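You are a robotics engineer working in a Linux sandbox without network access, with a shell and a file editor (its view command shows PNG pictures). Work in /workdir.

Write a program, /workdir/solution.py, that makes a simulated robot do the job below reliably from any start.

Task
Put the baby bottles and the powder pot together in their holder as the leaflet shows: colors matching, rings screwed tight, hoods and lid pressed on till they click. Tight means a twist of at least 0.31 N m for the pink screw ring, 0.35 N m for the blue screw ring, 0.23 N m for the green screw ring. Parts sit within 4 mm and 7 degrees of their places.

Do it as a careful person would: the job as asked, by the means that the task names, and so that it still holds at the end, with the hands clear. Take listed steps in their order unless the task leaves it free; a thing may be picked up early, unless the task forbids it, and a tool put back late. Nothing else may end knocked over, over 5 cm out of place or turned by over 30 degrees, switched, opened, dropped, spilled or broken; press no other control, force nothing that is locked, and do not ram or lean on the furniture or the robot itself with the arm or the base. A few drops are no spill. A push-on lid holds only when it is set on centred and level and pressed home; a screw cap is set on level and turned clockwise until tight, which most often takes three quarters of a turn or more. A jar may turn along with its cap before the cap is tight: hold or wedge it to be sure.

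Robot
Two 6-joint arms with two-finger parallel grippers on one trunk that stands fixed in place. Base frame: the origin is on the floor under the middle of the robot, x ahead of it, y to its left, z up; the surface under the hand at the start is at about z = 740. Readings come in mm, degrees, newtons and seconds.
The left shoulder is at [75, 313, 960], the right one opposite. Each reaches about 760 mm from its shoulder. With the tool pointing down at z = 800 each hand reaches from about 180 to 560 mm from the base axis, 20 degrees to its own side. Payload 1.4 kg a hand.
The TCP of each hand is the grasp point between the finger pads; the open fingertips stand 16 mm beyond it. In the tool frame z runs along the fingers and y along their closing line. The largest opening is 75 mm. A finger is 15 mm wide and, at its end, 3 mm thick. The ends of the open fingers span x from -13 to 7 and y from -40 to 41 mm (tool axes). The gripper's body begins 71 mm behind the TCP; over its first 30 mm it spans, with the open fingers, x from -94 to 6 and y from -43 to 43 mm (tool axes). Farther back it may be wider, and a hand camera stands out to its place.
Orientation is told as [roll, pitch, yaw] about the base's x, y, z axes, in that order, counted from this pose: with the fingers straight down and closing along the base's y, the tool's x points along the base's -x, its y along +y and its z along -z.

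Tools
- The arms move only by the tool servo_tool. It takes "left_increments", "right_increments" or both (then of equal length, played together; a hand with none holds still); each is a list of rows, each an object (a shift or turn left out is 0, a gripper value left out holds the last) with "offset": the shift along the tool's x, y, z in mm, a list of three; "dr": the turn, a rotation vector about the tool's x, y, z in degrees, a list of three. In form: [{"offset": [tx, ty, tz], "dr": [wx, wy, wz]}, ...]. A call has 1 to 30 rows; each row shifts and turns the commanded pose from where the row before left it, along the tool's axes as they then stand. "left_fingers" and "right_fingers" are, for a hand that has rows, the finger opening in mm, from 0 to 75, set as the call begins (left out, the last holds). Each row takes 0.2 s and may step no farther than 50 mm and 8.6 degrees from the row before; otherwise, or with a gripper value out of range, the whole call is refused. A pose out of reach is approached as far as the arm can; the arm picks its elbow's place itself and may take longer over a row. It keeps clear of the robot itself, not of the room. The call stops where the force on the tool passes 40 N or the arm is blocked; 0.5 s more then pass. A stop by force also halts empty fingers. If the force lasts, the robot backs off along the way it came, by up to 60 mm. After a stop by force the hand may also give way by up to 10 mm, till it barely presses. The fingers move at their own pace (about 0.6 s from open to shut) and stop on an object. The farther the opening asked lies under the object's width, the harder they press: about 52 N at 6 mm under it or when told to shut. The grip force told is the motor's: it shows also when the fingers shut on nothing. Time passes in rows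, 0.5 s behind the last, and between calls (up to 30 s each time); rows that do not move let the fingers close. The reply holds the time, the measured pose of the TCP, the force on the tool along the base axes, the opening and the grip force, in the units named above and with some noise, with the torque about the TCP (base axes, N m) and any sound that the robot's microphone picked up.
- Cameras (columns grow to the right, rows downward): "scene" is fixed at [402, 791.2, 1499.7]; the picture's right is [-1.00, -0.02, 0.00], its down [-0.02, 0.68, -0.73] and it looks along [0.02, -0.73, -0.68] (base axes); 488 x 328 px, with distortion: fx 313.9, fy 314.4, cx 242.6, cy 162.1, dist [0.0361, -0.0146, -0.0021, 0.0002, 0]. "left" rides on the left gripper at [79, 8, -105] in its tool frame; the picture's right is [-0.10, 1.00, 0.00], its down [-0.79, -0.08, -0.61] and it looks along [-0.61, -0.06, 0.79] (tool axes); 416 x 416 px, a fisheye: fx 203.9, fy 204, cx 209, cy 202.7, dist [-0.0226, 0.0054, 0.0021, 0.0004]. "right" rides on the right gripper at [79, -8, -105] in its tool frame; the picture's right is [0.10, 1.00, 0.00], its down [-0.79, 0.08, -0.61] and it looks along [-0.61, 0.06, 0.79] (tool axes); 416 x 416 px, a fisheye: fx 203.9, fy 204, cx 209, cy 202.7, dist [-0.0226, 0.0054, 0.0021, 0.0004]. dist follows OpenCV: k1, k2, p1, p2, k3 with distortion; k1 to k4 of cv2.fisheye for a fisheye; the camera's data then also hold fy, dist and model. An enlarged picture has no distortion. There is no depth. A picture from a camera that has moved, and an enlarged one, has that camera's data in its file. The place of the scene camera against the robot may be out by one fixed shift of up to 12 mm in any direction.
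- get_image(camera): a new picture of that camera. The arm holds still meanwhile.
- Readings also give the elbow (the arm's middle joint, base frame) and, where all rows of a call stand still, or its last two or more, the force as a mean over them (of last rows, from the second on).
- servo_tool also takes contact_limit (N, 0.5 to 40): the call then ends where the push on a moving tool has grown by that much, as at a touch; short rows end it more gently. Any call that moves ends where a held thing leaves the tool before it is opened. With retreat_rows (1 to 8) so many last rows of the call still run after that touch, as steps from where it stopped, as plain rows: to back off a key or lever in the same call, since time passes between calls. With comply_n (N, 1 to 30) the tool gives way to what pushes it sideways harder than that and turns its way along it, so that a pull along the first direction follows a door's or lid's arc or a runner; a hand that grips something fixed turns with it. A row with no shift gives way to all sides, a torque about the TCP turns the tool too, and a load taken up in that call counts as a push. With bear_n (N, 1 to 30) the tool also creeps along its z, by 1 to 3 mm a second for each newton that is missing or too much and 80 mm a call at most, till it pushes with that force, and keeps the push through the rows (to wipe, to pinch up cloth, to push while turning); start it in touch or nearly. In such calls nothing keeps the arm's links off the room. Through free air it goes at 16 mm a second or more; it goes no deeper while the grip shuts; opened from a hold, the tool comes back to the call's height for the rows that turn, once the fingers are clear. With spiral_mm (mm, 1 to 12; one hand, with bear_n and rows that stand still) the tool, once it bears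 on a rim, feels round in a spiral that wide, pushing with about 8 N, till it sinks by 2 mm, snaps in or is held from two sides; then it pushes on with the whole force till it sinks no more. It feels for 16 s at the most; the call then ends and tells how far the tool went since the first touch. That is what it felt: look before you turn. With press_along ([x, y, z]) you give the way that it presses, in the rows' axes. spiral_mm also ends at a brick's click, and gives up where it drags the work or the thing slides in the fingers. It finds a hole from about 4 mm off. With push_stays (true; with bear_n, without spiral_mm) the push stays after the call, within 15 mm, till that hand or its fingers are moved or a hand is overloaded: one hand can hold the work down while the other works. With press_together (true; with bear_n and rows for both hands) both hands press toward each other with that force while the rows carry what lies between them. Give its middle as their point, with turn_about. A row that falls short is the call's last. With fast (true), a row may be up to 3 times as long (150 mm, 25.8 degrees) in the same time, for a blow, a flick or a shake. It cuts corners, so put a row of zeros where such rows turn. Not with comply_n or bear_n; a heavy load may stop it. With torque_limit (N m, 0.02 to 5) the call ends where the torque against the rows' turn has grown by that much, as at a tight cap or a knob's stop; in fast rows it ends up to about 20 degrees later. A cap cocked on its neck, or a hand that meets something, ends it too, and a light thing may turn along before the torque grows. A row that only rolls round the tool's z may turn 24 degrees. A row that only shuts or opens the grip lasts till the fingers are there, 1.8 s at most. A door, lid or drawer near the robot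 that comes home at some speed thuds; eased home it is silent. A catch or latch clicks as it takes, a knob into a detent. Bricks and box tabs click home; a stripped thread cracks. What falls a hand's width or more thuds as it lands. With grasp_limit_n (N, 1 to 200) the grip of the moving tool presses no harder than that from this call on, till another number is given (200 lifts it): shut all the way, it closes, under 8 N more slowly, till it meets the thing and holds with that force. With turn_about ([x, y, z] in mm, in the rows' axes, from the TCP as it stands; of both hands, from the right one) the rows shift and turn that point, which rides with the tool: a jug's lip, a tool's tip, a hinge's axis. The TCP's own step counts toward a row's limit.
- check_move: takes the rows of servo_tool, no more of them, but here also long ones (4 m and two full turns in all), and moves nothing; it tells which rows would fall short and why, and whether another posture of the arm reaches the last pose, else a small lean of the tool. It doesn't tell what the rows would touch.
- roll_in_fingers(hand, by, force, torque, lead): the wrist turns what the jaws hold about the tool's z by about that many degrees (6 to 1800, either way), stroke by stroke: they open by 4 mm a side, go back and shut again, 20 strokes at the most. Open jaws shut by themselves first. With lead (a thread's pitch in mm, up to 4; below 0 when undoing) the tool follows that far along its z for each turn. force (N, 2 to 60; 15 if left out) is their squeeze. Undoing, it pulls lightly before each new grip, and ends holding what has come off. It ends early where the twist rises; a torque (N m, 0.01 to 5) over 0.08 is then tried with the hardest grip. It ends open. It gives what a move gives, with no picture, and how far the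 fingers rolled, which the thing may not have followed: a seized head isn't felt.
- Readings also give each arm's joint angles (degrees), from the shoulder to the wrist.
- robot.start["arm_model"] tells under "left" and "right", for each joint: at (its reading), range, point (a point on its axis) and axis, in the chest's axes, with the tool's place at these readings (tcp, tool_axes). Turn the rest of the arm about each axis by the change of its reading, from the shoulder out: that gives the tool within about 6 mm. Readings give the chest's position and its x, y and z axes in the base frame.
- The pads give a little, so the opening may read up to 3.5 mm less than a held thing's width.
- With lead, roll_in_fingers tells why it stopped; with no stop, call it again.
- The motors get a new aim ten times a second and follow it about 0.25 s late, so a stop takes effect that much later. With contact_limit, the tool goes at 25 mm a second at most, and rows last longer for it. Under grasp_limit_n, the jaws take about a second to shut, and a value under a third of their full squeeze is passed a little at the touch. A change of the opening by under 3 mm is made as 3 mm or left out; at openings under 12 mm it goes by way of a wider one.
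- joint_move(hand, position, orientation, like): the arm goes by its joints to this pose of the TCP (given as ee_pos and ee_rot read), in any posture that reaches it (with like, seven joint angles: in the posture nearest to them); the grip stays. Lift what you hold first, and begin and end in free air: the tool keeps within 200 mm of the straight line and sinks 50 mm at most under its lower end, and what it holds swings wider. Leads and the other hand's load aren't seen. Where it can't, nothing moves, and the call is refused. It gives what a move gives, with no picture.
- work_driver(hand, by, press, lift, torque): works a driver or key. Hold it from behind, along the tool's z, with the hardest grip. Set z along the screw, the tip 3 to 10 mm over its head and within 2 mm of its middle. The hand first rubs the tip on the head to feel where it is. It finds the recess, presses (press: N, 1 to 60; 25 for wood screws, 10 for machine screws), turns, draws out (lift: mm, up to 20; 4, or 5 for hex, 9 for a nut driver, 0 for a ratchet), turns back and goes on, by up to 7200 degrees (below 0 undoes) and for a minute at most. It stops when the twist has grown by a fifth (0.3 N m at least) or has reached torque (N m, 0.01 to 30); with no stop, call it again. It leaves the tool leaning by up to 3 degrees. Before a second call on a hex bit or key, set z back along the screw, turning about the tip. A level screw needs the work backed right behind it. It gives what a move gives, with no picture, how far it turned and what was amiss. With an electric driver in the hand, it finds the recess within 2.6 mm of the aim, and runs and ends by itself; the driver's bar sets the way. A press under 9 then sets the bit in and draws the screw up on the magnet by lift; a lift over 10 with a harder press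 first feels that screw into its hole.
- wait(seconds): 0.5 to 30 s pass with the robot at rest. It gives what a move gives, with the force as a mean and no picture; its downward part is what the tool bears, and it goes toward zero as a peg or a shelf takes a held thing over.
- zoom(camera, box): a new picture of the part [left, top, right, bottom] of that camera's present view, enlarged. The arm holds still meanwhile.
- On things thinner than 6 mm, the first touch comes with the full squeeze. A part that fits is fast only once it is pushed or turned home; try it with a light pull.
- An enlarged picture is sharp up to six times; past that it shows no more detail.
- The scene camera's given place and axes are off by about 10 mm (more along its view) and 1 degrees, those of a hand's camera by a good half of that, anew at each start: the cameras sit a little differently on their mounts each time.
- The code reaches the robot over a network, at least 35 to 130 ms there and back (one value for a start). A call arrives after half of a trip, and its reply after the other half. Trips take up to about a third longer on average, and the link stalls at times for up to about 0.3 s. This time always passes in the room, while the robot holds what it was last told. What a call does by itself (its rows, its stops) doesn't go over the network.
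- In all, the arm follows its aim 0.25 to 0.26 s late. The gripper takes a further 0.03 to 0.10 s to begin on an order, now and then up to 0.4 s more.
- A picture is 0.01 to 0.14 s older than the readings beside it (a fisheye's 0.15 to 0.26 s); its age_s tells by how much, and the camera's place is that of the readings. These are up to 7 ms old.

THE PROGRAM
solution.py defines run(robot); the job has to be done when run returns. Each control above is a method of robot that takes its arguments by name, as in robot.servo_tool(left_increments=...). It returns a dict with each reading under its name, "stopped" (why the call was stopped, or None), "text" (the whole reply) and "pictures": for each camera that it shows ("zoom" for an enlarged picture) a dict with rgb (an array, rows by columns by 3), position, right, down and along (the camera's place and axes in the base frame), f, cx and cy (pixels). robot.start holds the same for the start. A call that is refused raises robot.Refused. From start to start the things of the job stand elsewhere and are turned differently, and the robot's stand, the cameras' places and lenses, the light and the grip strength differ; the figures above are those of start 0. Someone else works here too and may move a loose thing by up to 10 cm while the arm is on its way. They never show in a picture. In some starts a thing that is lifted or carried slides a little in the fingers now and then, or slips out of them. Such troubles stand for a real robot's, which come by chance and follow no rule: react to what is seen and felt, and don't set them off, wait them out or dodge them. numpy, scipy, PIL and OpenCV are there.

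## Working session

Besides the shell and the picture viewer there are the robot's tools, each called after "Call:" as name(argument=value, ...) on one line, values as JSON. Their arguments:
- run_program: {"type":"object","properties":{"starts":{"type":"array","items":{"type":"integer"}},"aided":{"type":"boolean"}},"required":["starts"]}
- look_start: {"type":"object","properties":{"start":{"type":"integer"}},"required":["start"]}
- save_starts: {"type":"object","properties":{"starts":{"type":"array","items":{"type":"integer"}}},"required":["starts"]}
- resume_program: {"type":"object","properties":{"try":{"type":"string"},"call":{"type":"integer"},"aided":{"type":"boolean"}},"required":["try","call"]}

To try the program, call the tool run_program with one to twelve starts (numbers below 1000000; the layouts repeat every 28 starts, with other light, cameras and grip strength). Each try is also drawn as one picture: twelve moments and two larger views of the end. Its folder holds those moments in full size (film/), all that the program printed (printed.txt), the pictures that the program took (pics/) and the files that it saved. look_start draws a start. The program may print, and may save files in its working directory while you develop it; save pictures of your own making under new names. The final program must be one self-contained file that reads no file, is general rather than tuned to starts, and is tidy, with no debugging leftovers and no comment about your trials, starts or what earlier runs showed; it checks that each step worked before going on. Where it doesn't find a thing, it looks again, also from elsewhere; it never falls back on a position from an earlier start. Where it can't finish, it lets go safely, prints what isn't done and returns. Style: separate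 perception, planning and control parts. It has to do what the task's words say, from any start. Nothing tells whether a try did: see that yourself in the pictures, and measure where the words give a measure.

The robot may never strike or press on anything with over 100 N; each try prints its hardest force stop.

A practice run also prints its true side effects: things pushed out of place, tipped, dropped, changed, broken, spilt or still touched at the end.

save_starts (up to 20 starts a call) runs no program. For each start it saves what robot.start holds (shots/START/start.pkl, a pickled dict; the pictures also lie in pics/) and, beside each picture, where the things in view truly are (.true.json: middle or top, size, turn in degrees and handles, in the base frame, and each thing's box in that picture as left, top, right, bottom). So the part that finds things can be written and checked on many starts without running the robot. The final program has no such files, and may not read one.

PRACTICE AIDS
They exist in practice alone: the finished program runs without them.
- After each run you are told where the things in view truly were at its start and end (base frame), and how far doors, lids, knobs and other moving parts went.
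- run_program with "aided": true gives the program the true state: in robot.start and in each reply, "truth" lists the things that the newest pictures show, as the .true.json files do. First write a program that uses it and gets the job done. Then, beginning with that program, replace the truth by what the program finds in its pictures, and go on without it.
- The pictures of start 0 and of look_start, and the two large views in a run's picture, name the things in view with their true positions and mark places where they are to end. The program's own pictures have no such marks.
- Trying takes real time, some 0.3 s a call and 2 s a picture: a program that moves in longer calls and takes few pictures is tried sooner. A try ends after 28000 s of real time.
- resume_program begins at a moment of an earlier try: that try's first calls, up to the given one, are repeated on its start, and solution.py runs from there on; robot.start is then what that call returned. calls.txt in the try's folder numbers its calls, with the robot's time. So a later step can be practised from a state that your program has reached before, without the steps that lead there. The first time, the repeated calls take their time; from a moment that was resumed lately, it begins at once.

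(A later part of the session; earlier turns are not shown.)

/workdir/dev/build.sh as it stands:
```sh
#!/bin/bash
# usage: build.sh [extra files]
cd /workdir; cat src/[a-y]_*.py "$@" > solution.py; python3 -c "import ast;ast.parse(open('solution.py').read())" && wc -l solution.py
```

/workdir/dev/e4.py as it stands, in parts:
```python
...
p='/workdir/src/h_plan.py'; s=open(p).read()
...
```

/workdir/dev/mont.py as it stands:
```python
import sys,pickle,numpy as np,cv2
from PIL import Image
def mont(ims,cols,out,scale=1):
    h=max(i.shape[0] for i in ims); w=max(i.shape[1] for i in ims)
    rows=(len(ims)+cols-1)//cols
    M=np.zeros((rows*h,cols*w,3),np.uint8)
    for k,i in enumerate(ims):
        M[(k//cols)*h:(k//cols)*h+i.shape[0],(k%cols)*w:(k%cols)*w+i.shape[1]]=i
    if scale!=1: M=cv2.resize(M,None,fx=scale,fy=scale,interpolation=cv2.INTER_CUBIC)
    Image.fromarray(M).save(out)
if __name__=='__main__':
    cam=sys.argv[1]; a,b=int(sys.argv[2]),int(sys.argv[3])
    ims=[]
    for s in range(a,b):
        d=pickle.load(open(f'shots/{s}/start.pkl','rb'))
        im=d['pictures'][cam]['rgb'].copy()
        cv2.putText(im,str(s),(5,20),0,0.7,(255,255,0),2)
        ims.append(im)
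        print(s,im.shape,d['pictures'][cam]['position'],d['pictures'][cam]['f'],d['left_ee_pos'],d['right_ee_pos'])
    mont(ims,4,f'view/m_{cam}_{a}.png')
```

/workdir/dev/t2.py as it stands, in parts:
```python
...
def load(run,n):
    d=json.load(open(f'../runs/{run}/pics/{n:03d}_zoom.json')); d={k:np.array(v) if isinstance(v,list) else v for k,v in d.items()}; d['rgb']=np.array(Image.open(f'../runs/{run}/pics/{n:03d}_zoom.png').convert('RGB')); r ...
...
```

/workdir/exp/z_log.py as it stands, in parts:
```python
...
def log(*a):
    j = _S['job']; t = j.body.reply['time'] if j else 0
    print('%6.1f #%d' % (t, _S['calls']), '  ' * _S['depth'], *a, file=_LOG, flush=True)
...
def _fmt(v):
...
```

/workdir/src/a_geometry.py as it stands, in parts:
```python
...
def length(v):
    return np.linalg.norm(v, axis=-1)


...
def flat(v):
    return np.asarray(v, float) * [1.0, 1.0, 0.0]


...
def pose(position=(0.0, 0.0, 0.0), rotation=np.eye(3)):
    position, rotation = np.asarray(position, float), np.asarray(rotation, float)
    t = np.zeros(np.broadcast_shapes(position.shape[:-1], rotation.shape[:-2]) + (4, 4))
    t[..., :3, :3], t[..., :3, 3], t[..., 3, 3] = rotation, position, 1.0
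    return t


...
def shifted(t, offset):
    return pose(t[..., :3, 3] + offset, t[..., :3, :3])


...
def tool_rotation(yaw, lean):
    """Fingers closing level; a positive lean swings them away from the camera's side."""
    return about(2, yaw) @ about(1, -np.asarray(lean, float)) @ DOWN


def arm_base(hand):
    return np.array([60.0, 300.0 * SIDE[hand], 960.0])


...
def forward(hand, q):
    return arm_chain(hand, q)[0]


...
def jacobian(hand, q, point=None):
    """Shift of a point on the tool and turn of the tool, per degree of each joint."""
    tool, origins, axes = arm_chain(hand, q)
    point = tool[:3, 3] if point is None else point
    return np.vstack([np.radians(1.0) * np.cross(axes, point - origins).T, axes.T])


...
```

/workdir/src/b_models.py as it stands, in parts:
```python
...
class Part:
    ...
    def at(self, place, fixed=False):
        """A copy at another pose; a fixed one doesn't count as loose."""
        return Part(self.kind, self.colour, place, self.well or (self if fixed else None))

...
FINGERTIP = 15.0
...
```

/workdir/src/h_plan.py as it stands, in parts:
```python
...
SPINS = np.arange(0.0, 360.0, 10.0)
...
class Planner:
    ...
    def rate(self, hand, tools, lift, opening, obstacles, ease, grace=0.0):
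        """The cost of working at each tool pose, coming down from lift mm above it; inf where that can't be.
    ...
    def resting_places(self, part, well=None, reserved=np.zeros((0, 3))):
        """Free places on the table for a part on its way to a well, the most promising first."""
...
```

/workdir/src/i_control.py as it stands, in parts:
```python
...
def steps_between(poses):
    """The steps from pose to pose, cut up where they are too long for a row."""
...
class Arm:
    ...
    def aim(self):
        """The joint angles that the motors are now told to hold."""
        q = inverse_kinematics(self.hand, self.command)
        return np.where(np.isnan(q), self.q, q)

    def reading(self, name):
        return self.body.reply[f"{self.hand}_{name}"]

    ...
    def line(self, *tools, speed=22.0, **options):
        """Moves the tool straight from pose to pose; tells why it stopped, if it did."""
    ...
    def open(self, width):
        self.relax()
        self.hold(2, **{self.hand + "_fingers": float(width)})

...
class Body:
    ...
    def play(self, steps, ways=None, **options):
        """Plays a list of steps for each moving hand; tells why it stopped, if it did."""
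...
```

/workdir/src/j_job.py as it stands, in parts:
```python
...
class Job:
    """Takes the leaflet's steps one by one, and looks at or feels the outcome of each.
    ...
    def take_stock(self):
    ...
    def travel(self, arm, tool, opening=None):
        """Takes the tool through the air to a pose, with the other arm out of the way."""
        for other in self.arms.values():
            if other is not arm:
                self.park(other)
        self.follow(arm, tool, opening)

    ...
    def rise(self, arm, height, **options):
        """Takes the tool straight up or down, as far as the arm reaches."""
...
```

```bash
cd /workdir; cat dev/gate.py; cat dev/lib.py; cat dev/lk.py; cat dev/lg.sh; cat dev/stat.py; ls dev exp
```

```text
from lib import *
import re
res=[]
for run in sorted(glob.glob('/workdir/runs/'+sys.argv[1])):
    name=run.split('/')[-1]; log=open(run+'/log.txt').read()
    low={int(m[1]):np.array([float(v) for v in m[2].split()]) for m in re.finditer(r'fit_tilted pic(\d+)[^\n]*\n[^\n]*look_at_held ->[^\n]*\n[^\n]*lower_on ->[^\n]*\n[^\n]*lowered \[(.*?)\]',log)}
    for x in looks(name):
        if x['n'] not in low or x['held'] is None or not x['truth']: continue
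        pic,P=revive(x); held=P[x['held']]; pl=Planner({},None,P)
        well=min(pl.wells,key=lambda w:length(flat(w.foot-held.centre))); stack=[p for p in pl.stack(well) if p is not held]
        held,score=fit_held(pic,held,pl.others(held))
        seat=held.foot-low[x['n']]
        shown=[p.at(shifted(p.pose,flat(seat-well.foot))) for p in stack[1:]]
        fit=fit_parts(pic,shown,5.0,(4,4,2.0),0.0,[held]+[p for p in P if p not in stack and p is not P[x['held']]])
        top=apply(fit.motion,shown[0].foot)
        T=x['truth']; b=[t for t in T if 'baby' in t['name']]; h=[t for t in T if held.kind in t['name']]
        if not b or not h: continue
        b=min(b,key=lambda t:length(flat(np.array(t['centre'])-well.foot))); h=min(h,key=lambda t:length(flat(np.array(t['centre'])-well.foot)))
        true=np.array(h['centre'])-b['centre']; true[2]=h['foot_top_z'][0]-b['foot_top_z'][0]
        at=apply(held.pose,held.shape.middle); meas=at-top; meas[2]=held.foot[2]-top[2]
        ol=at-seat; ol[2]=low[x['n']][2]+SEATS[held.kind]+HANDLING[held.kind].early
        ax=pic.tool[:3,0]; ax=unit(flat(ax)); R=np.array([ax,np.cross(Z,ax),Z])
        res.append((held.kind,R@(meas-true),R@(ol-true)))
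        print(name,x['n'],held.kind,'s%.2f q%.2f'%(score,fit.quality),'joint',res[-1][1].round(1),'open',res[-1][2].round(1),'tilt',h['tilt'],flush=True)
for k in ('teat','vent'):
    for i in (1,2):
        a=np.array([r[i] for r in res if r[0]==k]); print(k,['','joint','open'][i],len(a),a.mean(0),a.std(0),np.abs(a).max(0))
import glob,pickle,sys,json,time,os
for f in sorted(glob.glob('/workdir/src/[a-y]_*.py')): exec(compile(open(f).read(),f,'exec'))
np.set_printoptions(precision=2,suppress=True,linewidth=200)
from mont import mont
from PIL import Image
campose=camera_pose
def truth_parts(T):
    out=[]
    for t in T:
        n=t['name']; p=np.array(t['centre']); col=n.split()[0]; p0=np.array([p[0],p[1],t['foot_top_z'][0]])
        if 'holder' in n:
            for i,c in enumerate(WELL_ORDER): out.append(('well',c,pose(p0+direction(t['yaw'])*(i-1.5)*WELL_PITCH+PLATE*Z)))
        elif 'baby' in n: out.append(('bottle',col,pose(p0)))
        elif 'ring' in n: out.append(('ring',col,pose(p0)))
        elif 'hood' in n: out.append(('hood',col,pose(p0)))
        elif 'teat' in n: out.append(('teat','amber',pose(p0)))
        elif 'lid' in n: out.append(('lid','yellow',pose(p0)))
        elif 'pot' in n: out.append(('pot','cream',pose(p0)))
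    return out
def draw(pic,parts,k=2,img=None,others=(),txt=None):
    im=cv2.resize(np.clip(pic.rgb,0,255).astype(np.uint8),None,fx=k,fy=k,interpolation=cv2.INTER_CUBIC) if img is None else img
    for i,part in enumerate(parts):
        if not pic.sees(part.centre,-40): continue
        e=outline(pic,part,[p for p in others if p is not part])
        for p,c in zip(e.pixels,e.coloured):
            x,y=(p+.5)*k-.5; cv2.circle(im,(int(round(x*8)),int(round(y*8))),5,(255,0,0) if c else (0,255,255),-1,cv2.LINE_AA,3)
        if len(e.pixels) and txt: cv2.putText(im,txt[i],tuple((e.pixels.min(0)*k).astype(int)),0,0.4,(255,255,0))
    return im
def things(s):
    seen={}
    for c in ('scene','left','right'):
        for t in json.load(open(f'/workdir/shots/{s%28}/pics/000_{c}.true.json'))['things']:
            seen[(t['name'],tuple(t['centre']))]=t
    return list(seen.values())
class FakeArm: pass
def load_survey(s,run=None,cal=False):
    run=run or [r for r in ('011','023','024') if glob.glob(f'/workdir/runs/{r}_start{s}/log.pkl')][0]
    L=pickle.load(open(f'/workdir/runs/{run}_start{s}/log.pkl','rb')); pics=[]; arms={}
    for h in SIDE:
        l=[x for x in L if x['h']==h]; st=l[0]
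        nominal=inverse(forward(h,st['q']))@camera_pose(st['pic'])
        old=pickle.load(open(f'/workdir/dev/stock{s}.pkl','rb'))[0][h]
        a=FakeArm(); a.model=ArmModel(h,old[1]); a.nominal=nominal
        if cal: a.model.errors=old[0].copy()
        arms[h]=a
        for x in l:
            if x['tag']=='survey' or x['tag']=='start':
                a.q,a.slack,a.opening=x['q'],x['slack'],x['w']; pics.append(Picture(x['pic'],a))
    for a in arms.values(): a.model.tint=wood_tint([p for p in pics if p.model is a.model])
    return arms,pics
def truth_list(s):
    out=[(k,c,apply(p,SHAPES[k].centre)) for k,c,p in truth_parts(things(s))]
    for t in things(s):
        if 'vent' in t['name']: out.append(('vent','teal',np.array(t['centre'],float)))
    return out
def old_parts(s): return [Part(*p) for p in pickle.load(open(f'/workdir/dev/stock{s}.pkl','rb'))[1]]
def gauge(parts,s):
    """similarity-free offset field: returns function truth->model"""
    A=[];B=[]
    for p in parts:
        for k,c,x in truth_list(s):
            if (k,c)==(p.kind,p.colour) and k in('ring','hood','well','bottle','pot') and length(x-p.centre)<40: A.append(x[:2]);B.append(p.centre[:2])
    A,B=np.array(A),np.array(B); a,b=A.mean(0),B.mean(0); u,_,v=np.linalg.svd((B-b).T@(A-a)); R=np.eye(3); R[:2,:2]=u@v
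    return pose(np.r_[b,0]-R@np.r_[a,0],R)
def looks(run):
    f=open((glob.glob(f"/workdir/runs/{run}/looks.pkl")+glob.glob(f"/workdir/runs/{run}*/looks.pkl"))[0],'rb'); out=[]
    while True:
        try: out.append(pickle.load(f))
        except EOFError: return out
def mk_model(d):
    m=ArmModel.__new__(ArmModel); m.__dict__.update(d); return m
def mk_parts(L):
    P=[Part(*p[:3]) for p in L]
    for p,l in zip(P,L): p.well=None if l[3] is None else P[l[3]]
    return P
def revive(x):
    a=FakeArm(); a.model=mk_model(x['model']); a.q,a.slack,a.opening=x['q'],x['slack'],x['w']
    d=dict(x['data']); d['rgb']=cv2.imdecode(d['rgb'],1); return Picture(d,a),mk_parts(x['parts'])
def state(run,call):
    folder=glob.glob(f'/workdir/runs/{run}*')[0]; st=pickle.load(open(f'{folder}/state_{call}.pkl','rb'))
    room=Room.__new__(Room); room.__dict__=pickle.load(open(f'{folder}/room.pkl','rb'))
    pl=Planner({h:mk_model(a['model']) for h,a in st['arms'].items()},room,mk_parts(st['parts'])); pl.front=st['front']
    return pl,st
import sys; sys.path.insert(0,'/workdir/dev')
from lib import *
# usage: lk.py run n n n ...   (raw pictures with the model's parts drawn in; suffix r = raw only)
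L=looks(sys.argv[1]); ims=[]
for a in sys.argv[2:]:
    n=int(a.rstrip('r')); x=[l for l in L if l['n']==n][0]; pic,P=revive(x)
    k=480/pic.rgb.shape[1]
    im=draw(pic,[] if a.endswith('r') else [p for p in P if length(p.centre-pic.eye)<420],k=k,others=P)
    cv2.putText(im,a,(4,14),0,0.5,(255,255,0)); ims.append(im[:480,:480])
while len(ims)%3 and len(ims)>3: ims.append(0*ims[0])
rows=[np.hstack(ims[i:i+3]) for i in range(0,len(ims),3)]
Image.fromarray(np.vstack(rows)).save('/workdir/view/a.png')
#!/bin/bash
# lg.sh run pattern before after [max]; only the best of several fits of one picture is shown
f=/workdir/runs/$1/log.txt; [ -f $f ] || f=$(ls /workdir/runs/$1*/log.txt | head -1)
python3 - "$f" <<'P' | grep -m${5:-1} -B$3 -A$4 -E "$2" | cut -c1-${W:-200}
import sys,re
L=[re.sub(r' M \[[^]]*\]|(left|right)_fingers=0|\.0\b|array','',re.sub(r' +',' ',l).replace('[ ','[').replace(' ]',']')).replace('grasp_limit_n','g').replace('fit_tilted','ft').strip() for l in open(sys.argv[1])]
out=[]
for l in L:
    m=re.search(r'~ ft (pic\d+).*score (\S+)',l)
    if m and out:
        p=re.search(r'~ ft (pic\d+).*score (\S+)',out[-1])
        if p and p[1]==m[1]:
            if float(m[2])>float(p[2]): out[-1]=l
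            out[-1]=out[-1].rstrip('+')+'+'
            continue
    out.append(l)
try: print('\n'.join(out))
except BrokenPipeError: pass
P
import sys,re,glob,collections
D=collections.defaultdict(list); I=collections.defaultdict(list)
for pat in sys.argv[1:]:
  for f in sorted(glob.glob(f'/workdir/runs/{pat}*/log.txt')):
    kind=None; L=open(f).read().split('\n')
    for i,l in enumerate(L):
        m=re.search(r'take [LR] Carry\(\w+ \w+ (\w+)@',l)
        if m: kind=m[1]
        m=re.search(r'lowered \[(.*)\]',l)
        if m: v=[float(x) for x in m[1].split()]; D[kind].append('%.0f%s'%(v[2],'' if 'True' in L[i-1] else '!'))
        if re.search(r' inspect [LR]',l):
            m=re.search(r'/(\d+) d\[(.*?)\] score (\S+)',L[i+1])
            if m: v=[float(x) for x in m[2].split()]; I[kind].append('%.0f,%.0f,%s,%s'%((v[0]**2+v[1]**2)**.5,v[2],m[1],m[3][2:3]))
for k in D: print(k,'lowered',' '.join(D[k]))
for k in I: print(k,'inspect(xy,z,tilt,score)',' '.join(I[k]))
dev:
b.py
band.py
bb.py
bias.py
build.sh
cal2.pkl
cal20.pkl
cal8.pkl
calb2.pkl
calb20.pkl
calb8.pkl
col.py
e1.py
e2.py
e3.py
e4.py
ed.py
fh.py
fing.py
fm.py
fr.py
frp.py
gate.py
hs.py
hue.pkl
hue.py
k.py
kin0.py
lay.py
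lg.sh
lib.py
lk.py
miss.py
mm.py
mont.py
mt.py
mt2.py
mt3.py
near.py
o1.txt
o2.txt
o3.txt
o4.txt
p1.py
p2.py
p3.py
p4.py
pl.py
pnp.py
prof.py
rect.py
reg.py
reg2.py
reg3.py
rel.py
rel2.py
repnp.py
rm.py
rm2.py
room0.pkl
room1.pkl
room10.pkl
room11.pkl
room12.pkl
room13.pkl
room14.pkl
room15.pkl
room16.pkl
room17.pkl
room18.pkl
room19.pkl
room2.pkl
room20.pkl
room21.pkl
room22.pkl
room23.pkl
room24.pkl
room25.pkl
room26.pkl
room27.pkl
room3.pkl
room4.pkl
room5.pkl
room6.pkl
room7.pkl
room8.pkl
room9.pkl
roomview.py
ss.py
stand.py
stat.py
stock0.pkl
stock1.pkl
stock10.pkl
stock11.pkl
stock12.pkl
stock13.pkl
stock14.pkl
stock15.pkl
stock16.pkl
stock17.pkl
stock18.pkl
stock19.pkl
stock2.pkl
stock20.pkl
stock21.pkl
stock22.pkl
stock23.pkl
stock24.pkl
stock25.pkl
stock26.pkl
stock27.pkl
stock3.pkl
stock4.pkl
stock5.pkl
stock6.pkl
stock7.pkl
stock8.pkl
stock9.pkl
sv.py
t1.py
t10.py
t11.py
t12.py
t13.py
t14.py
t15.py
t16.py
t17.py
t18.py
t19.py
t2.py
t20.py
t21.py
t22.py
t23.py
t24.py
t3.py
t4.py
t5.py
t6.py
t7.py
t8.py
t9.py
top.py
tw.sh
v.py
vents.pkl
why.py

exp:
common.py
e1.py
e2.py
e3.py
e4.py
e5.py
e6.py
fr.py
p1.py
p2.py
p3.py
p4.py
z_log.py
zcheck.py
zq.py
zring.py
zstrip.py
zt.py
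zz.py
```

```bash
cd /workdir; for s in 1 3 4 5 7 11 12 20; do echo "== $s"; cat runs/049_start$s/printed.txt | cut -c1-150 | uniq -c | head -24; done; python3 dev/stat.py 049
```

```text
== 1
      1 amber teat: it does not go into its place
      1 pink feeder: it does not get tight
      1 All parts are in their places, tight and clicked.
      1 time 1525 calls 866 cpu 177
== 3
      1 teal vent: it does not sit right
      1 amber teat: it does not sit right
      1 green hood: it does not sit right
      1 Not done: amber teat (not found), pink hood, pink ring
      1 time 1630 calls 912 cpu 234
== 4
      1 teal vent: the hand does not get to it
      1 yellow lid: it is not where it was seen before
      1 pink hood: it does not sit right
      1 pink hood: the fingers did not get hold of it
      1 pink hood: it is not where it was seen before
      1 pink hood: the fingers did not get hold of it
      1 pink hood: it is not where it was seen before
      1 Not done: pink hood, blue hood
      1 time 1650 calls 875 cpu 236
== 5
      8 teal vent: there is no way to take it
      1 Not done: yellow lid, pink hood, green hood, blue hood, blue ring, green ring, pink ring, amber teat, amber teat, amber teat, teal vent
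      1 time 447 calls 241 cpu 134
== 7
      1 blue bottle: it slipped out of the fingers
      1 green bottle: it slipped out of the fingers
      1 pink bottle: it is not where it was seen before
      1 pink bottle: it does not go into its place
      1 pink bottle: it slipped out of the fingers
      2 pink bottle: there is no way to take it
      1 Not done: green hood, yellow lid, pink ring, pink hood, blue hood, blue ring, amber teat, green ring, teal vent, amber teat, amber teat, pink bottle
      1 time 3207 calls 2177 cpu 582
== 11
      1 holder: it is not where it was seen before
      1 holder: the left arm was stopped
      1 teal vent: the blue bottle is not where it was seen before
      1 teal vent: the fingers did not get hold of it
      3 blue ring: there is no way to take it
      1 Not done: green hood, yellow lid, pink hood, blue hood, blue ring
      1 time 1422 calls 727 cpu 301
== 12
      1 teal vent: the fingers did not get hold of it
      1 teal vent: the right arm was stopped
      1 amber teat: it does not go into its place
      1 green ring: it does not sit right
      1 green ring: the amber teat is not where it was seen before
      1 put away: the left arm was stopped
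      1 Not done: green hood, green ring, green bottle
      1 time 1527 calls 856 cpu 234
== 20
      1 pink ring: the amber teat is not where it was seen before
      1 Not done: pink hood, pink ring, pink bottle
      1 time 1130 calls 619 cpu 206
pot lowered 0 -0 2 1 24! 2 2 2 26! 25! 1
bottle lowered 2 0 2 2 1 -1 3 2 2 3 2 2 -1 1 -3 1 0 -1 2 3 2 3! 0 4 36! 34! 25!
vent lowered 2 -2 5 0 0 2 7! 3 -1 3 4 8! 4 3 1 7! 6! 1 1 2 4 1 0 1 5 8! 4 6! 6! 2
teat lowered 8! 13! 2 -1 9! 11! 12! 4 3 1 2 7! 9! 10! 12! 2 2 2 0 2 3 6! 5 1 11! 2 9! 9! 2 8! 3 2
ring lowered 0 -0 -0 -0 -2 -0 -0 -3 -0 1 5 -2 0 -0 1
feeder lowered 3 3 3 2 2 2 2 2 1 2 2 1 2 3 3
lid lowered 2 1 1 2 1
hood lowered 1 3 8! 0 0 4 2 3 3 3 2 5 4
pot inspect(xy,z,tilt,score) 3,6,1,4 2,0,0,5 2,2,1,5 2,2,0,6 4,2,1,6 1,3,1,6 3,2,0,7 4,3,0,4
bottle inspect(xy,z,tilt,score) 2,2,0,6 1,2,0,8 1,3,1,6 1,3,1,5 1,2,0,8 2,3,4,7 1,2,0,4 1,2,1,8 1,3,1,8 1,3,1,7 1,2,0,7 1,3,1,7 1,4,1,6 2,3,1,5 3,2,1,8 2,2,1,8 5,3,1,6 4,-4,3,5 2,3,1,6 0,2,1,8 1,2,1,8 5,-0,1,7 6,2,1,6
vent inspect(xy,z,tilt,score) 2,1,2,8 1,4,0,9 4,4,2,9 2,2,1,8 3,1,2,8 1,0,2,9 4,1,1,8 1,3,1,9 2,1,1,8 2,7,12,9 2,8,1,9 2,6,1,8 2,0,2,9 4,-0,0,9 6,14,8,9 1,10,3,9 5,6,1,9 3,5,11,9 1,5,1,9 3,0,3,9 1,10,1,6 6,7,7,9 2,2,1,8
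teat inspect(xy,z,tilt,score) 3,-0,0,7 1,1,0,8 0,1,0,9 1,1,1,8 1,-1,0,8 3,-0,0,8 1,-0,0,7 1,-1,0,8 1,2,0,8 1,0,0,8 1,1,0,8 1,1,0,8 2,-2,7,0 0,-1,1,8 1,3,1,8 1,1,1,9 1,1,1,8 1,-0,0,8
ring inspect(xy,z,tilt,score) 1,0,1,8 1,0,0,8 2,-1,0,9 1,0,0,9 2,-1,0,9 1,-1,0,9 6,1,1,9 2,-4,0,9 1,0,0,8 1,2,0,8 1,-0,1,9 3,-3,1,9 1,1,0,9 3,0,1,9 1,1,1,9
feeder inspect(xy,z,tilt,score) 2,4,0,7 1,4,0,7 1,4,0,7 2,4,0,6 2,3,0,7 4,2,0,7 3,1,0,7 2,2,0,7 1,1,0,7 1,3,0,7 2,3,0,8 2,3,1,7 2,3,0,7 2,4,0,7 1,4,0,7
hood inspect(xy,z,tilt,score) 7,4,3,7 4,6,7,2
```

```bash
cd /workdir; W=190 dev/lg.sh 049_start4 "MISHAP it does not sit right" 24 2 1 2>/dev/null; echo; W=190 dev/lg.sh 049_start3 "inspect . green hood" 20 3 1 2>/dev/null
```

```text
1454.6 #760 take -> True
1454.6 #760 seat R pink well@[473.5 -66.2 768.]/0
1454.6 #760 sight_seat R pink well@[473.5 -66.2 768.]/0
1457 #762 look_at_held R
1457 #763 ~ ft pic202 pink hood@[518.5 -39.8 952.5]/3 d[1.5 0.8 0.7] score 0.61 [pink bottle hood [526, -39, 940] yaw 61 tilt 0 z[917, 963]]
1457 #763 look_at_held -> None inside [11.1 0.5 29.9] axis [-46. -3. -89.]
1457 #764 ~ fit_parts pic203 ['feeder'] Fit q0.66 s0.96 d[0.2 -0.3 2.4]
1457 #764 ~ overlap feeder 0.74
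1457 #764 sight_seat -> (T[470.6 -68.6 896.7] yaw 40 lean 27, [473.7 -66.5 865.])
1457 #764 lower_on R T[470.6 -68.6 896.7] yaw 40 lean 27 [473.7 -66.5 865.]
1468.3 #770 centre [-2.9 1.6 -13.3] -> [0.1 0.2 -14.2] 4
1470.2 #771 . r 5 contact_limit=16 T[473.7 -68. 907.2] yaw 39 lean 28 F [-0.3, 1, 5.2] w 50.4
1472 #772 . r 6 bear_n=5 T[473.7 -68.1 907.] yaw 39 lean 28 F [0.06, 0.45, 6.13] w 50.4
1481.7 #773 . r 4 bear_n=8 spiral_mm=4 T[471.7 -66.6 900.2] yaw 41 lean 33 F [-0.23, 0.38, 7.68] w 50.4 stopped in row 4 (right hand): it sank and bears again, or is held fro {'the right too
1481.7 #773 lower_on -> True
1481.7 #773 lowered [4. 3.7 4.1]
1481.7 #773 press R 2
1484.1 #774 . r 9 bear_n=16 T[476.3 -62. 897.6] yaw 41 lean 36 F [-2.07, -0.84, 10.05] w 50.4
1486.5 #775 . r 9 bear_n=24 T[495.2 -48.9 894.] yaw 41 lean 43 F [-4.02, -1.64, 14.94] w 50.2
1489 #776 . r 9 bear_n=30 T[527.7 -34.1 888.1] yaw 44 lean 54 F [-4.02, -2.74, 18.52] w 50.4
1491.4 #777 . r 9 bear_n=30 T[547.1 -30. 877.3] yaw 50 lean 62 F [0.15, -1.48, 18.39] w 50.4
1491.4 #777 press -> False
1495.2 #780 inspect R pink hood@[473.5 -66.2 892.6]/0 [473.7 -66.5 865.]
1495.2 #781 ~ ft pic204 pink hood@[487.1 -63.5 896.3]/25 d[3.7 -2.6 -2.5] score 0.30 [rubber teat [502, -53, 885] yaw 180 tilt 12 z[862, 908]]+
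1495.2 #781 MISHAP it does not sit right
1495.2 #781 MISHAP it does not sit right
1495.2 #781 let_go

1319.8 #732 sight_seat L green well@[305.7 -60.8 768.]/0
1323.9 #734 look_at_held L
1323.9 #735 ~ ft pic206 green hood@[352.5 -31.8 953.]/2 d[-0.7 -0.5 -1.6] score 0.71 [green bottle hood [362, -37, 940] yaw -11 tilt 0 z[917, 962]]
1323.9 #735 look_at_held -> None inside [6.9 0.3 29.4] axis [-18. -2. -98.]
1323.9 #736 ~ fit_parts pic207 ['feeder'] Fit q0.67 s0.88 d[-1.6 2. 3.2]
1323.9 #736 ~ overlap feeder 0.82
1323.9 #736 sight_seat -> (T[302.2 -55.4 896.] yaw 14 lean 11, [301. -56. 865.8])
1323.9 #736 lower_on L T[302.2 -55.4 896.] yaw 14 lean 11 [301. -56. 865.8]
1332.7 #740 centre [0.1 1.3 -11.9] -> [-0.2 0.4 -12.3] 2
1333.9 #741 . l 3 contact_limit=16 T[303.2 -58.1 907.4] yaw 14 lean 11 F [2, -3.5, 4.7] w 50
1335.7 #742 . l 6 bear_n=5 T[303.4 -59. 901.1] yaw 14 lean 11 F [0.83, -1.34, 2.7] w 50
1352.9 #743 . l 4 bear_n=8 spiral_mm=4 T[303.4 -60.4 899.] yaw 16 lean 11 F [-0.1, 0.44, 8.48] w 50 {'the left tool went since the first touch': [0.9, 0.2, 0.5]}
1352.9 #743 lower_on -> True
1352.9 #743 lowered [2.2 -7.3 3.1]
1352.9 #743 press L 3
1355.3 #744 . l 9 bear_n=16 T[303.9 -60.7 897.9] yaw 15 lean 11 F [-0.4, 0.29, 13.72] w 50
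1357.7 #745 . l 9 bear_n=24 T[304.9 -61.5 896.4] yaw 16 lean 12 F [-0.82, 1.8, 20.68] w 50.2
1360.1 #746 . l 9 bear_n=30 T[305.6 -62. 895.] yaw 16 lean 12 F [-1.97, 3.28, 26.68] w 50.4
1363 #747 . l 9 bear_n=30 T[305.8 -62.3 891.7] yaw 15 lean 12 F [-2.64, 4.59, 28.53] w 50.6
1363 #747 press -> False
1366.6 #750 inspect L green hood@[302.6 -58. 892.6]/0 [301. -56. 865.8]
1366.6 #751 ~ ft pic208 green hood@[306.3 -60.3 899.9]/3 d[5.4 -4.3 4.1] score 0.70 [green bottle hood [311, -62, 886] yaw -9 tilt 0 z[864, 909]]
1366.6 #751 MISHAP it does not sit right
1366.6 #751 MISHAP it does not sit right
```

```bash
cd /workdir; sed -n 95,206p src/a_geometry.py; cat exp/zq.py | head -40
```

```text
def pose(position=(0.0, 0.0, 0.0), rotation=np.eye(3)):
    position, rotation = np.asarray(position, float), np.asarray(rotation, float)
    t = np.zeros(np.broadcast_shapes(position.shape[:-1], rotation.shape[:-2]) + (4, 4))
    t[..., :3, :3], t[..., :3, 3], t[..., 3, 3] = rotation, position, 1.0
    return t


def rotated(rotation, v):
    return np.einsum("...ij,...j->...i", rotation, v)


def inverse(t):
    back = np.swapaxes(t[..., :3, :3], -1, -2)
    return pose(-rotated(back, t[..., :3, 3]), back)


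def apply(t, points):
    """One point or a list of points, moved by one pose or by each of several."""
    points = np.asarray(points, float)
    moved = points @ np.swapaxes(t[..., :3, :3], -1, -2)
    return moved + (t[..., :3, 3] if points.ndim == 1 else t[..., None, :3, 3])


def shifted(t, offset):
    return pose(t[..., :3, 3] + offset, t[..., :3, :3])


def turned(t, rotation, centre):
    return pose(centre + rotated(rotation, t[..., :3, 3] - centre), rotation @ t[..., :3, :3])


def blend(a, b, share):
    """Poses on the straight way from a to b."""
    share = np.asarray(share, float)[..., None]
    swing = turn_vector(a[:3, :3].T @ b[:3, :3])
    return pose(a[:3, 3] + share * (b[:3, 3] - a[:3, 3]), a[:3, :3] @ turn(share * swing))


def tool_rotation(yaw, lean):
    """Fingers closing level; a positive lean swings them away from the camera's side."""
    return about(2, yaw) @ about(1, -np.asarray(lean, float)) @ DOWN


def arm_base(hand):
    return np.array([60.0, 300.0 * SIDE[hand], 960.0])


def arm_chain(hand, q):
    """Tool pose, joint origins and joint axes for one or many sets of joint angles."""
    s, q = SIDE[hand], np.asarray(q, float)
    r1 = about(2, -s * q[..., 0])
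    r2 = r1 @ about(1, q[..., 1])
    r3 = r2 @ about(1, q[..., 2] - 90)
    r4 = r3 @ about(1, q[..., 3] - 90)
    r5 = r4 @ about(0, s * (q[..., 4] - 90))
    tool = r5 @ about(2, s * q[..., 5]) @ DOWN
    shoulder = arm_base(hand) + 20.0 * r1[..., 0]
    elbow = shoulder + UPPER_ARM * r2[..., 2]
    knuckle = elbow + r3 @ FOREARM
    wrist = knuckle - WRIST_LINK * r4[..., 2]
    origins = np.stack([arm_base(hand) + 0 * wrist, shoulder, elbow, knuckle, wrist, wrist], -2)
    pitch = r1[..., 1]
    axes = np.stack([-s * r1[..., 2], pitch, pitch, pitch, s * r4[..., 0], s * r5[..., 2]], -2)
    return pose(wrist + tool @ WRIST_TO_TCP, tool), origins, axes


def forward(hand, q):
    return arm_chain(hand, q)[0]


def inverse_kinematics(hand, t):
    """Joint angles for one or many tool poses; NaN where the arm is too short."""
    s, r = SIDE[hand], t[..., :3, :3]
    wrist = t[..., :3, 3] - r @ WRIST_TO_TCP - arm_base(hand)
    azimuth = heading(wrist)
    local = about(2, -azimuth) @ r
    pitch = np.degrees(np.arctan2(local[..., 0, 2], local[..., 2, 2])) % 360
    swing = np.degrees(np.arcsin(np.clip(local[..., 1, 2], -1, 1)))
    roll = heading((about(0, -swing) @ about(1, 180 - pitch) @ local @ DOWN)[..., 0])
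    out = length(wrist[..., :2]) - 20.0 - WRIST_LINK * np.sin(np.radians(pitch))
    up = wrist[..., 2] - WRIST_LINK * np.cos(np.radians(pitch))
    fore = length(FOREARM)
    cosine = (out ** 2 + up ** 2 - UPPER_ARM ** 2 - fore ** 2) / (2 * UPPER_ARM * fore)
    bend = np.arccos(np.where(np.abs(cosine) <= 1, cosine, np.nan))
    q2 = np.degrees(np.arctan2(out, up) - np.arctan2(fore * np.sin(bend), UPPER_ARM + fore * cosine))
    q3 = np.degrees(bend + np.arctan2(FOREARM[2], FOREARM[0]))
    return np.stack([-s * azimuth, q2, q3, pitch - q2 - q3, 90 + s * swing, s * roll], -1)


def joint_room(q):
    """Degrees left to the nearest joint limit; negative where the pose is out of reach."""
    return np.nan_to_num(np.minimum(q - JOINT_MIN, JOINT_MAX - q).min(-1), nan=-99.0)


def jacobian(hand, q, point=None):
    """Shift of a point on the tool and turn of the tool, per degree of each joint."""
    tool, origins, axes = arm_chain(hand, q)
    point = tool[:3, 3] if point is None else point
    return np.vstack([np.radians(1.0) * np.cross(axes, point - origins).T, axes.T])


def gravity_load(hand, q):
    """Rough torque in N m that the arm's own weight puts on each joint."""
    tool, origins, axes = arm_chain(hand, q)
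    o = np.moveaxis(origins, -2, 0)
    masses = [((o[1] + o[2]) / 2, 1.4), ((o[2] + o[3]) / 2, 1.0), (o[3], 0.45), (o[4], 0.4),
              (apply(tool, [-44.0, 0.0, -100.0]), 0.8)]
    load = np.zeros(np.shape(q))
    for link, (centre, mass) in enumerate(masses, 2):
        moment = np.cross(centre[..., None, :] - origins, -9.81e-3 * mass * Z)
        load[..., :link] += np.sum(moment * axes, -1)[..., :link]
    return load

def _assemble(self):
    self.take_stock()
    teats = sorted((p for p in self.parts if p.kind == 'teat'), key=lambda p: strain(p.centre).min())[:2]
    for teat, force in zip(teats, (2, 3.5)):
        carry = self.planner.join(teat, self.planner.picks(teat, self.planner.others(teat)), teat, self.planner.picks(teat, self.planner.others(teat)))
        arm = self.arms[carry.hand]
        def shut(f):
            for g in ((1, 2, 3, 4, 6, 8) if force == 2 else ()):
                Arm.shut(arm, g); w = arm.opening; arm.hold(6); log('EXP', g, w, arm.opening, arm.reading('grasp_force')); arm.open(40)
            Arm.shut(arm, force); w = arm.opening; arm.hold(6); log('EXP', force, w, arm.opening, arm.reading('grasp_force'))
        arm.shut = shut
        if not self.take(arm, carry): continue
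        self.look_at_held(arm); t = arm.tool
        for k in range(2):
            self.travel(arm, shifted(t, [0, 0, 120])); self.travel(arm, parking_pose(arm.hand)); self.travel(arm, t); self.look_at_held(arm); log('EXP w', arm.opening)
        self.let_go()
Job.assemble = _assemble
```

```bash
cd /workdir; cat > exp/zk.py <<'E'

K0 = np.array([80, 80, 80, 10, 10, 10.0])
def _assemble(self):
    self.take_stock(); rec = []
    for hand, arm in self.arms.items():
        bottle = next(p for p in self.parts if p.kind == 'bottle')
        spots = [w[0].foot for w in itertools.islice(self.planner.resting_places(bottle), 200)]
        for lean in (8, 30):
            best = None
            for s in spots:
                tools = pose(s, tool_rotation(SPINS, lean)) @ pose(-FINGERTIP * Z)
                tools = shifted(tools, 6 * Z)
                c = self.planner.rate(hand, tools, 40.0, 0.0, [p.at(p.pose, fixed=True) for p in self.parts], 45) + abs(length(flat(s - arm_base(hand))) - 430) / 60
                if best is None or c.min() < best[0]: best = (c.min(), tools[c.argmin()])
            tool = best[1]; log('EXP', hand, lean, best[0], _fmt(tool))
            self.travel(arm, shifted(tool, 40 * Z), 0.0)
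            arm.line(shifted(tool, -4 * Z), speed=8.0, rest=2)
            q0, aim0, t0 = arm.q.copy(), arm.aim.copy(), arm.tool
            J = jacobian(hand, q0)
            last = np.zeros(6)
            for W in ([0,0,-5,0,0,0],[0,0,-10,0,0,0],[0,0,-15,0,0,0],[0,0,-20,0,0,0],[0,5,-20,0,0,0],[0,-5,-20,0,0,0],[0,0,-20,0,0,0],[0,0,-25,0,0,0],[0,0,-30,0,0,0],[0,0,-15,0,0,0],[0,0,0,0,0,0]):
                W = np.array(W, float); off = np.degrees((J[:3].T @ W[:3]) / np.radians(1) / 1000 / K0)
                cmds = forward(hand, aim0 + np.linspace(last, off, 4)); last = off
                st = self.body.play({hand: steps_between(cmds) + 3 * [pose()]})
                F, M = np.array(arm.reading('ft_force')), np.array(arm.reading('ft_torque'))
                Jn = jacobian(hand, arm.q); tau = Jn[:3].T @ F / np.radians(1) / 1000 + Jn[3:].T @ M
                log('EXP', W[:3], 'F', F, 'moved', (arm.tool - t0)[:3, 3].round(1), 'dev', (arm.aim - arm.q) if arm.command is not None else None, 'tau', (10 * tau).round(1), st)
                if st: break
                rec.append((hand, arm.aim - arm.q, tau, arm.q))
            self.rise(arm, 50.0)
    pickle.dump(rec, open('k.pkl', 'wb'))
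Job.assemble = _assemble
E
dev/build.sh exp/z_log.py exp/zk.py
```

```text
2790 solution.py
```

Call:
run_program(starts=[1,4], aided=true)

```text
start 1: the program ran to its end; ended at 186 s after 97 calls; force stops 0; side effects: none; picture: runs/051_start1/film.png
truly, at the start (base frame, mm): bottle holder middle [484.0, -30.0, 757.0], turned -90.0 degrees; pink baby bottle middle [417.0, 215.0, 796.0], turned 59.0 degrees; vent tube middle [631.0, -349.0, 756.0], turned 135.0 degrees; rubber teat middle [376.0, -79.0, 758.0], turned 10.0 degrees; blue baby bottle middle [558.0, 289.0, 796.0], turned -125.0 degrees; vent tube middle [385.0, -349.0, 752.0], turned 47.0 degrees; rubber teat middle [453.0, -449.0, 758.0], turned 89.0 degrees; green baby bottle middle [601.0, -70.0, 796.0], turned -53.0 degrees; vent tube middle [604.0, -208.0, 752.0], turned 24.0 degrees; rubber teat middle [652.0, -276.0, 758.0], turned -88.0 degrees; milk powder pot middle [438.0, 354.0, 770.0], turned 147.0 degrees; pink screw ring middle [317.0, -151.0, 751.0], turned 71.0 degrees; pink bottle hood middle [507.0, 457.0, 762.0], turned 156.0 degrees; blue screw ring middle [615.0, -160.0, 751.0], turned -176.0 degrees; blue bottle hood middle [291.0, 431.0, 762.0], turned -160.0 degrees; green screw ring middle [283.0, -301.0, 751.0], turned -179.0 degrees
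truly, at the end (base frame, mm): bottle holder middle [484.0, -30.0, 757.0], turned -90.0 degrees; pink baby bottle middle [417.0, 215.0, 796.0], turned 59.0 degrees; vent tube middle [631.0, -349.0, 756.0], turned 135.0 degrees; rubber teat middle [376.0, -79.0, 758.0], turned 10.0 degrees; blue baby bottle middle [558.0, 289.0, 796.0], turned -125.0 degrees; vent tube middle [385.0, -349.0, 752.0], turned 47.0 degrees; rubber teat middle [453.0, -449.0, 758.0], turned 89.0 degrees; green baby bottle middle [601.0, -70.0, 796.0], turned -53.0 degrees; vent tube middle [604.0, -208.0, 752.0], turned 24.0 degrees; rubber teat middle [652.0, -276.0, 758.0], turned -88.0 degrees; milk powder pot middle [438.0, 354.0, 770.0], turned 147.0 degrees; pink screw ring middle [317.0, -151.0, 751.0], turned 71.0 degrees; pink bottle hood middle [507.0, 457.0, 762.0], turned 156.0 degrees; blue screw ring middle [615.0, -160.0, 751.0], turned -176.0 degrees; blue bottle hood middle [291.0, 431.0, 762.0], turned -160.0 degrees; green screw ring middle [283.0, -301.0, 751.0], turned -179.0 degrees
Not done: green hood, yellow lid, pink hood, pink ring, teal vent, green ring, blue ring, amber teat, blue hood, amber teat, green bottle, teal vent, cream pot, amber teat, teal vent, pink bottle, blue bottle
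time 186 calls 97 cpu 51

start 4: the program ran to its end; ended at 191 s after 97 calls; force stops 0; side effects: none; picture: runs/051_start4/film.png
truly, at the start (base frame, mm): bottle holder middle [477.0, -186.0, 757.0], turned -91.0 degrees; pink baby bottle middle [608.0, 154.0, 796.0], turned -29.0 degrees; vent tube middle [564.0, -143.0, 752.0], turned 174.0 degrees; rubber teat middle [379.0, -110.0, 758.0], turned -137.0 degrees; blue baby bottle middle [638.0, -23.0, 796.0], turned -93.0 degrees; vent tube middle [394.0, -298.0, 752.0], turned -165.0 degrees; rubber teat middle [370.0, -428.0, 758.0], turned 66.0 degrees; green baby bottle middle [610.0, -211.0, 796.0], turned -175.0 degrees; vent tube middle [642.0, -580.0, 752.0], turned -95.0 degrees; rubber teat middle [370.0, -345.0, 758.0], turned -73.0 degrees; milk powder pot middle [333.0, -9.0, 770.0], turned 114.0 degrees; pink screw ring middle [623.0, -392.0, 751.0], turned -37.0 degrees; pink bottle hood middle [477.0, 99.0, 762.0], turned 62.0 degrees; blue screw ring middle [366.0, -532.0, 751.0], turned -170.0 degrees; blue bottle hood middle [540.0, 236.0, 762.0], turned 172.0 degrees; green screw ring middle [305.0, -274.0, 751.0], turned 86.0 degrees
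truly, at the end (base frame, mm): bottle holder middle [477.0, -186.0, 757.0], turned -91.0 degrees; pink baby bottle middle [608.0, 154.0, 796.0], turned -29.0 degrees; vent tube middle [564.0, -143.0, 752.0], turned 174.0 degrees; rubber teat middle [379.0, -110.0, 758.0], turned -137.0 degrees; blue baby bottle middle [638.0, -23.0, 796.0], turned -93.0 degrees; vent tube middle [394.0, -298.0, 752.0], turned -165.0 degrees; rubber teat middle [370.0, -428.0, 758.0], turned 66.0 degrees; green baby bottle middle [610.0, -211.0, 796.0], turned -175.0 degrees; vent tube middle [642.0, -580.0, 752.0], turned -95.0 degrees; rubber teat middle [370.0, -345.0, 758.0], turned -73.0 degrees; milk powder pot middle [333.0, -9.0, 770.0], turned 114.0 degrees; pink screw ring middle [623.0, -392.0, 751.0], turned -37.0 degrees; pink bottle hood middle [477.0, 99.0, 762.0], turned 62.0 degrees; blue screw ring middle [366.0, -532.0, 751.0], turned -170.0 degrees; blue bottle hood middle [540.0, 236.0, 762.0], turned 172.0 degrees; green screw ring middle [305.0, -274.0, 751.0], turned 86.0 degrees
Not done: yellow lid, pink hood, green hood, teal vent, blue hood, amber teat, pink ring, green ring, amber teat, teal vent, blue ring, pink bottle, amber teat, teal vent, blue bottle, cream pot, green bottle
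time 191 calls 97 cpu 54
```

```bash
cd /workdir; grep -h EXP runs/051_start1/log.txt | cut -c13-190 | sed 's/  */ /g' | head -26; python3 - <<'E'
import pickle,numpy as np
np.set_printoptions(precision=2,suppress=True)
for s in (1,4):
  R=pickle.load(open(f'/workdir/runs/051_start{s}/k.pkl','rb'))
  for h in ('left','right'):
    d=np.radians([r[1] for r in R if r[0]==h]); t=np.array([r[2] for r in R if r[0]==h])
    if not len(d): continue
    o=[np.polyfit(d[:,j],t[:,j],1) for j in range(6)]
    print(s,h,len(d),'K',np.array([-x[0] for x in o]),'off',np.array([x[1] for x in o]),'res',np.array([np.std(t[:,j]-np.polyval(o[j],d[:,j])) for j in range(6)]))
E
```

```text
EXP left 8 0.06856084725804805 T[298.1 -58.2 760.9] yaw -59 lean 8
EXP [ 0. 0. -5.] F [1.3 0.4 8.4] moved [-0.8 -0.1 -0.8] dev [ 0.2 2.3 1. -0.8 -0. 0.1] tau [ -6. -35.1 -19. -0.2 2. -0.3] None
EXP [ 0. 0. -10.] F [ 0.5 -1.5 12.8] moved [-1.4 0. -1.7] dev [ 0.1 3.7 1.8 -0.7 -0.1 0.1] tau [ 1.4 -55.3 -32.4 -2.5 -0.5 0.4] None
EXP [ 0. 0. -15.] F [ 0.1 0.1 17.1] moved [-1.8 0.4 -2.4] dev [ 0.1 5.1 2.5 -0.7 -0. 0.1] tau [ -0.8 -70.5 -36.2 1. 0.3 0.1] None
EXP [ 0. 0. -20.] F [-0.4 -0.6 21.8] moved [-2.7 0.4 -3.4] dev [ 0. 6.5 3.2 -0.5 -0.1 0. ] tau [ 2.7 -90.2 -47. 0.7 -0.8 0.4] None
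EXP [ 0. 5. -20.] F [ 0.8 -4.4 21.8] moved [-4. 4.8 -4.9] dev [-0.5 6.9 4.2 4.5 2.4 -0.4] tau [ 6.9 -97.9 -61.2 -8.6 -2.5 1. ] None
EXP [ 0. -5. -20.] F [ 0.4 3.9 21.9] moved [-2.4 -1.2 -3.2] dev [ 0.8 5.9 2.3 -6.4 -2.6 0.5] tau [-10.8 -83.4 -34.2 9.5 4.6 -0.9] None
EXP [ 0. 0. -20.] F [ 1. -1.8 21.8] moved [-3.1 1. -4.1] dev [ 0. 6.5 3.1 -0.6 -0.1 0. ] tau [ 0.4 -93.3 -53.2 -3.2 0.4 0. ] None
EXP [ 0. 0. -25.] F [ 0.6 -1.3 26. ] moved [-4.3 2.2 -5.5] dev [-0. 7.9 3.7 -0.6 -0.2 0. ] tau [ 0.6 -108.6 -58.8 -0.7 -0.1 0.2] None
EXP [ 0. 0. -30.] F [ 0.9 -2.7 29.5] moved [-5.3 3.8 -9. ] dev [ 0. 8.9 4.5 -0.5 -0.1 0. ] tau [ 3. -125.6 -70.6 -3.5 -0.9 0.1] None
EXP [ 0. 0. -15.] F [ 0.9 -1.3 18.9] moved [-2.5 0.5 -3.3] dev [ 0.1 5.1 2.5 -0.6 -0.1 0.1] tau [ -0.5 -81. -45.9 -2.7 -0.1 0.2] None
EXP [0. 0. 0.] F [0.3 0.6 3.6] moved [-1.2 -0.2 -1. ] dev [ 0.2 1. 0. -0.6 -0.2 0. ] tau [ -2.7 -14.1 -6.3 1.1 1. -0.1] None
EXP left 30 0.48133819229351177 T[295.4 -53.5 759. ] yaw -59 lean 30
EXP [ 0. 0. -5.] F [-1.5 0.6 10. ] moved [-0.6 0.3 -1. ] dev [-0.2 2.3 1.1 2. 0.4 -0.4] tau [ 4.1 -38.1 -20.3 -5.6 -1.5 0.3] None
EXP [ 0. 0. -10.] F [-2.1 0.5 14.5] moved [-1.6 0.9 -1.9] dev [-0.2 3.8 1.9 4.6 0.6 -0.4] tau [ 6.1 -56.2 -31.1 -9.3 -2.5 1.1] None
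EXP [ 0. 0. -15.] F [-1.3 0.2 18.4] moved [-3.3 2.3 -3.4] dev [-0.4 5.2 2.5 7.6 0.8 -0.4] tau [ 4.1 -73.8 -44.3 -14.8 -2. 0.7] None
EXP [ 0. 0. -20.] F [-2.5 0.9 22.3] moved [-5.1 3.8 -5.1] dev [-0.4 6.6 3.3 10.1 1. -0.5] tau [ 7. -87.4 -49.3 -15.7 -3.6 1.1] None
EXP [ 0. 5. -20.] F [-2.1 -3.5 22.6] moved [-6.7 5.8 -6.9] dev [-1.2 7. 4.5 15. 3.7 -1. ] tau [ 15.7 -96. -65.9 -24.5 -7. 1.6] None
EXP [ 0. -5. -20.] F [-1.3 5.1 21.8] moved [-4.8 -0.5 -3.3] dev [ 0.3 6. 2.4 5. -1.2 0.2] tau [ -7. -79.7 -36. -8.4 2.5 -0.6] None
EXP [ 0. 0. -20.] F [-1.9 0.1 23.3] moved [-6.1 4.1 -5.8] dev [-0.3 6.5 3.3 9.9 1.3 -0.4] tau [ 6.6 -93. -55.5 -18.5 -3.5 1. ] None
EXP [ 0. 0. -25.] F [-0.8 -0.3 25.9] moved [-8.3 5.9 -9.8] dev [-0.4 7.5 4.2 12.4 1.5 -0.4] tau [ 3.6 -105.1 -65.1 -22.4 -2.4 0.5] None
EXP [ 0. 0. -30.] F [ 0.1 -0.7 29.6] moved [ -9.1 6.6 -10.9] dev [-0.4 8.8 5.1 15.2 1.6 -0.4] tau [ 1.1 -121.5 -77.5 -27.3 -1.7 0.4] None
EXP [ 0. 0. -15.] F [-0.8 0.5 17.2] moved [-3.8 1.7 -3.6] dev [-0.2 5.3 2.5 7.7 1.1 -0.4] tau [ 1.6 -69. -41.4 -13.8 -0.9 0.3] None
EXP [0. 0. 0.] F [-1.9 2.2 2.9] moved [-0.7 0. -0.5] dev [ 0. 1.1 -0.2 -0.3 0.7 -0.3] tau [ 1.8 -6.4 4.2 3.8 -0.9 0.5] None
EXP right 8 0.08697083751775092 T[341.8 26.4 760.9] yaw 50 lean 8
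EXP [ 0. 0. -5.] F [-1.9 0.1 6.3] moved [-0.2 -0.5 -1.3] dev [ 0.1 2.4 0.9 -0.7 0.8 -0.1] tau [ 6.7 -23.7 -8.8 3.6 -2.5 0.5] None
1 left 22 K [72.71 79.23 83.18  9.28  9.96  8.76] off [ 0.03 -0.11 -0.4  -0.15 -0.01  0.01] res [0.22 0.39 0.31 0.18 0.1  0.03]
1 right 22 K [78.13 82.5  84.16 10.3   8.75 10.02] off [ 0.09  0.51  0.7   0.1  -0.02 -0.01] res [0.25 0.33 0.47 0.18 0.09 0.04]
4 left 22 K [79.65 77.28 77.43 10.08  9.03 10.07] off [-0.12 -0.13 -0.1  -0.2  -0.03 -0.  ] res [0.26 0.29 0.37 0.16 0.1  0.04]
4 right 22 K [89.21 76.83 79.65  9.94 10.97  9.21] off [-0.07 -0.07 -0.24  0.07 -0.07 -0.02] res [0.19 0.35 0.34 0.15 0.1  0.04]
```

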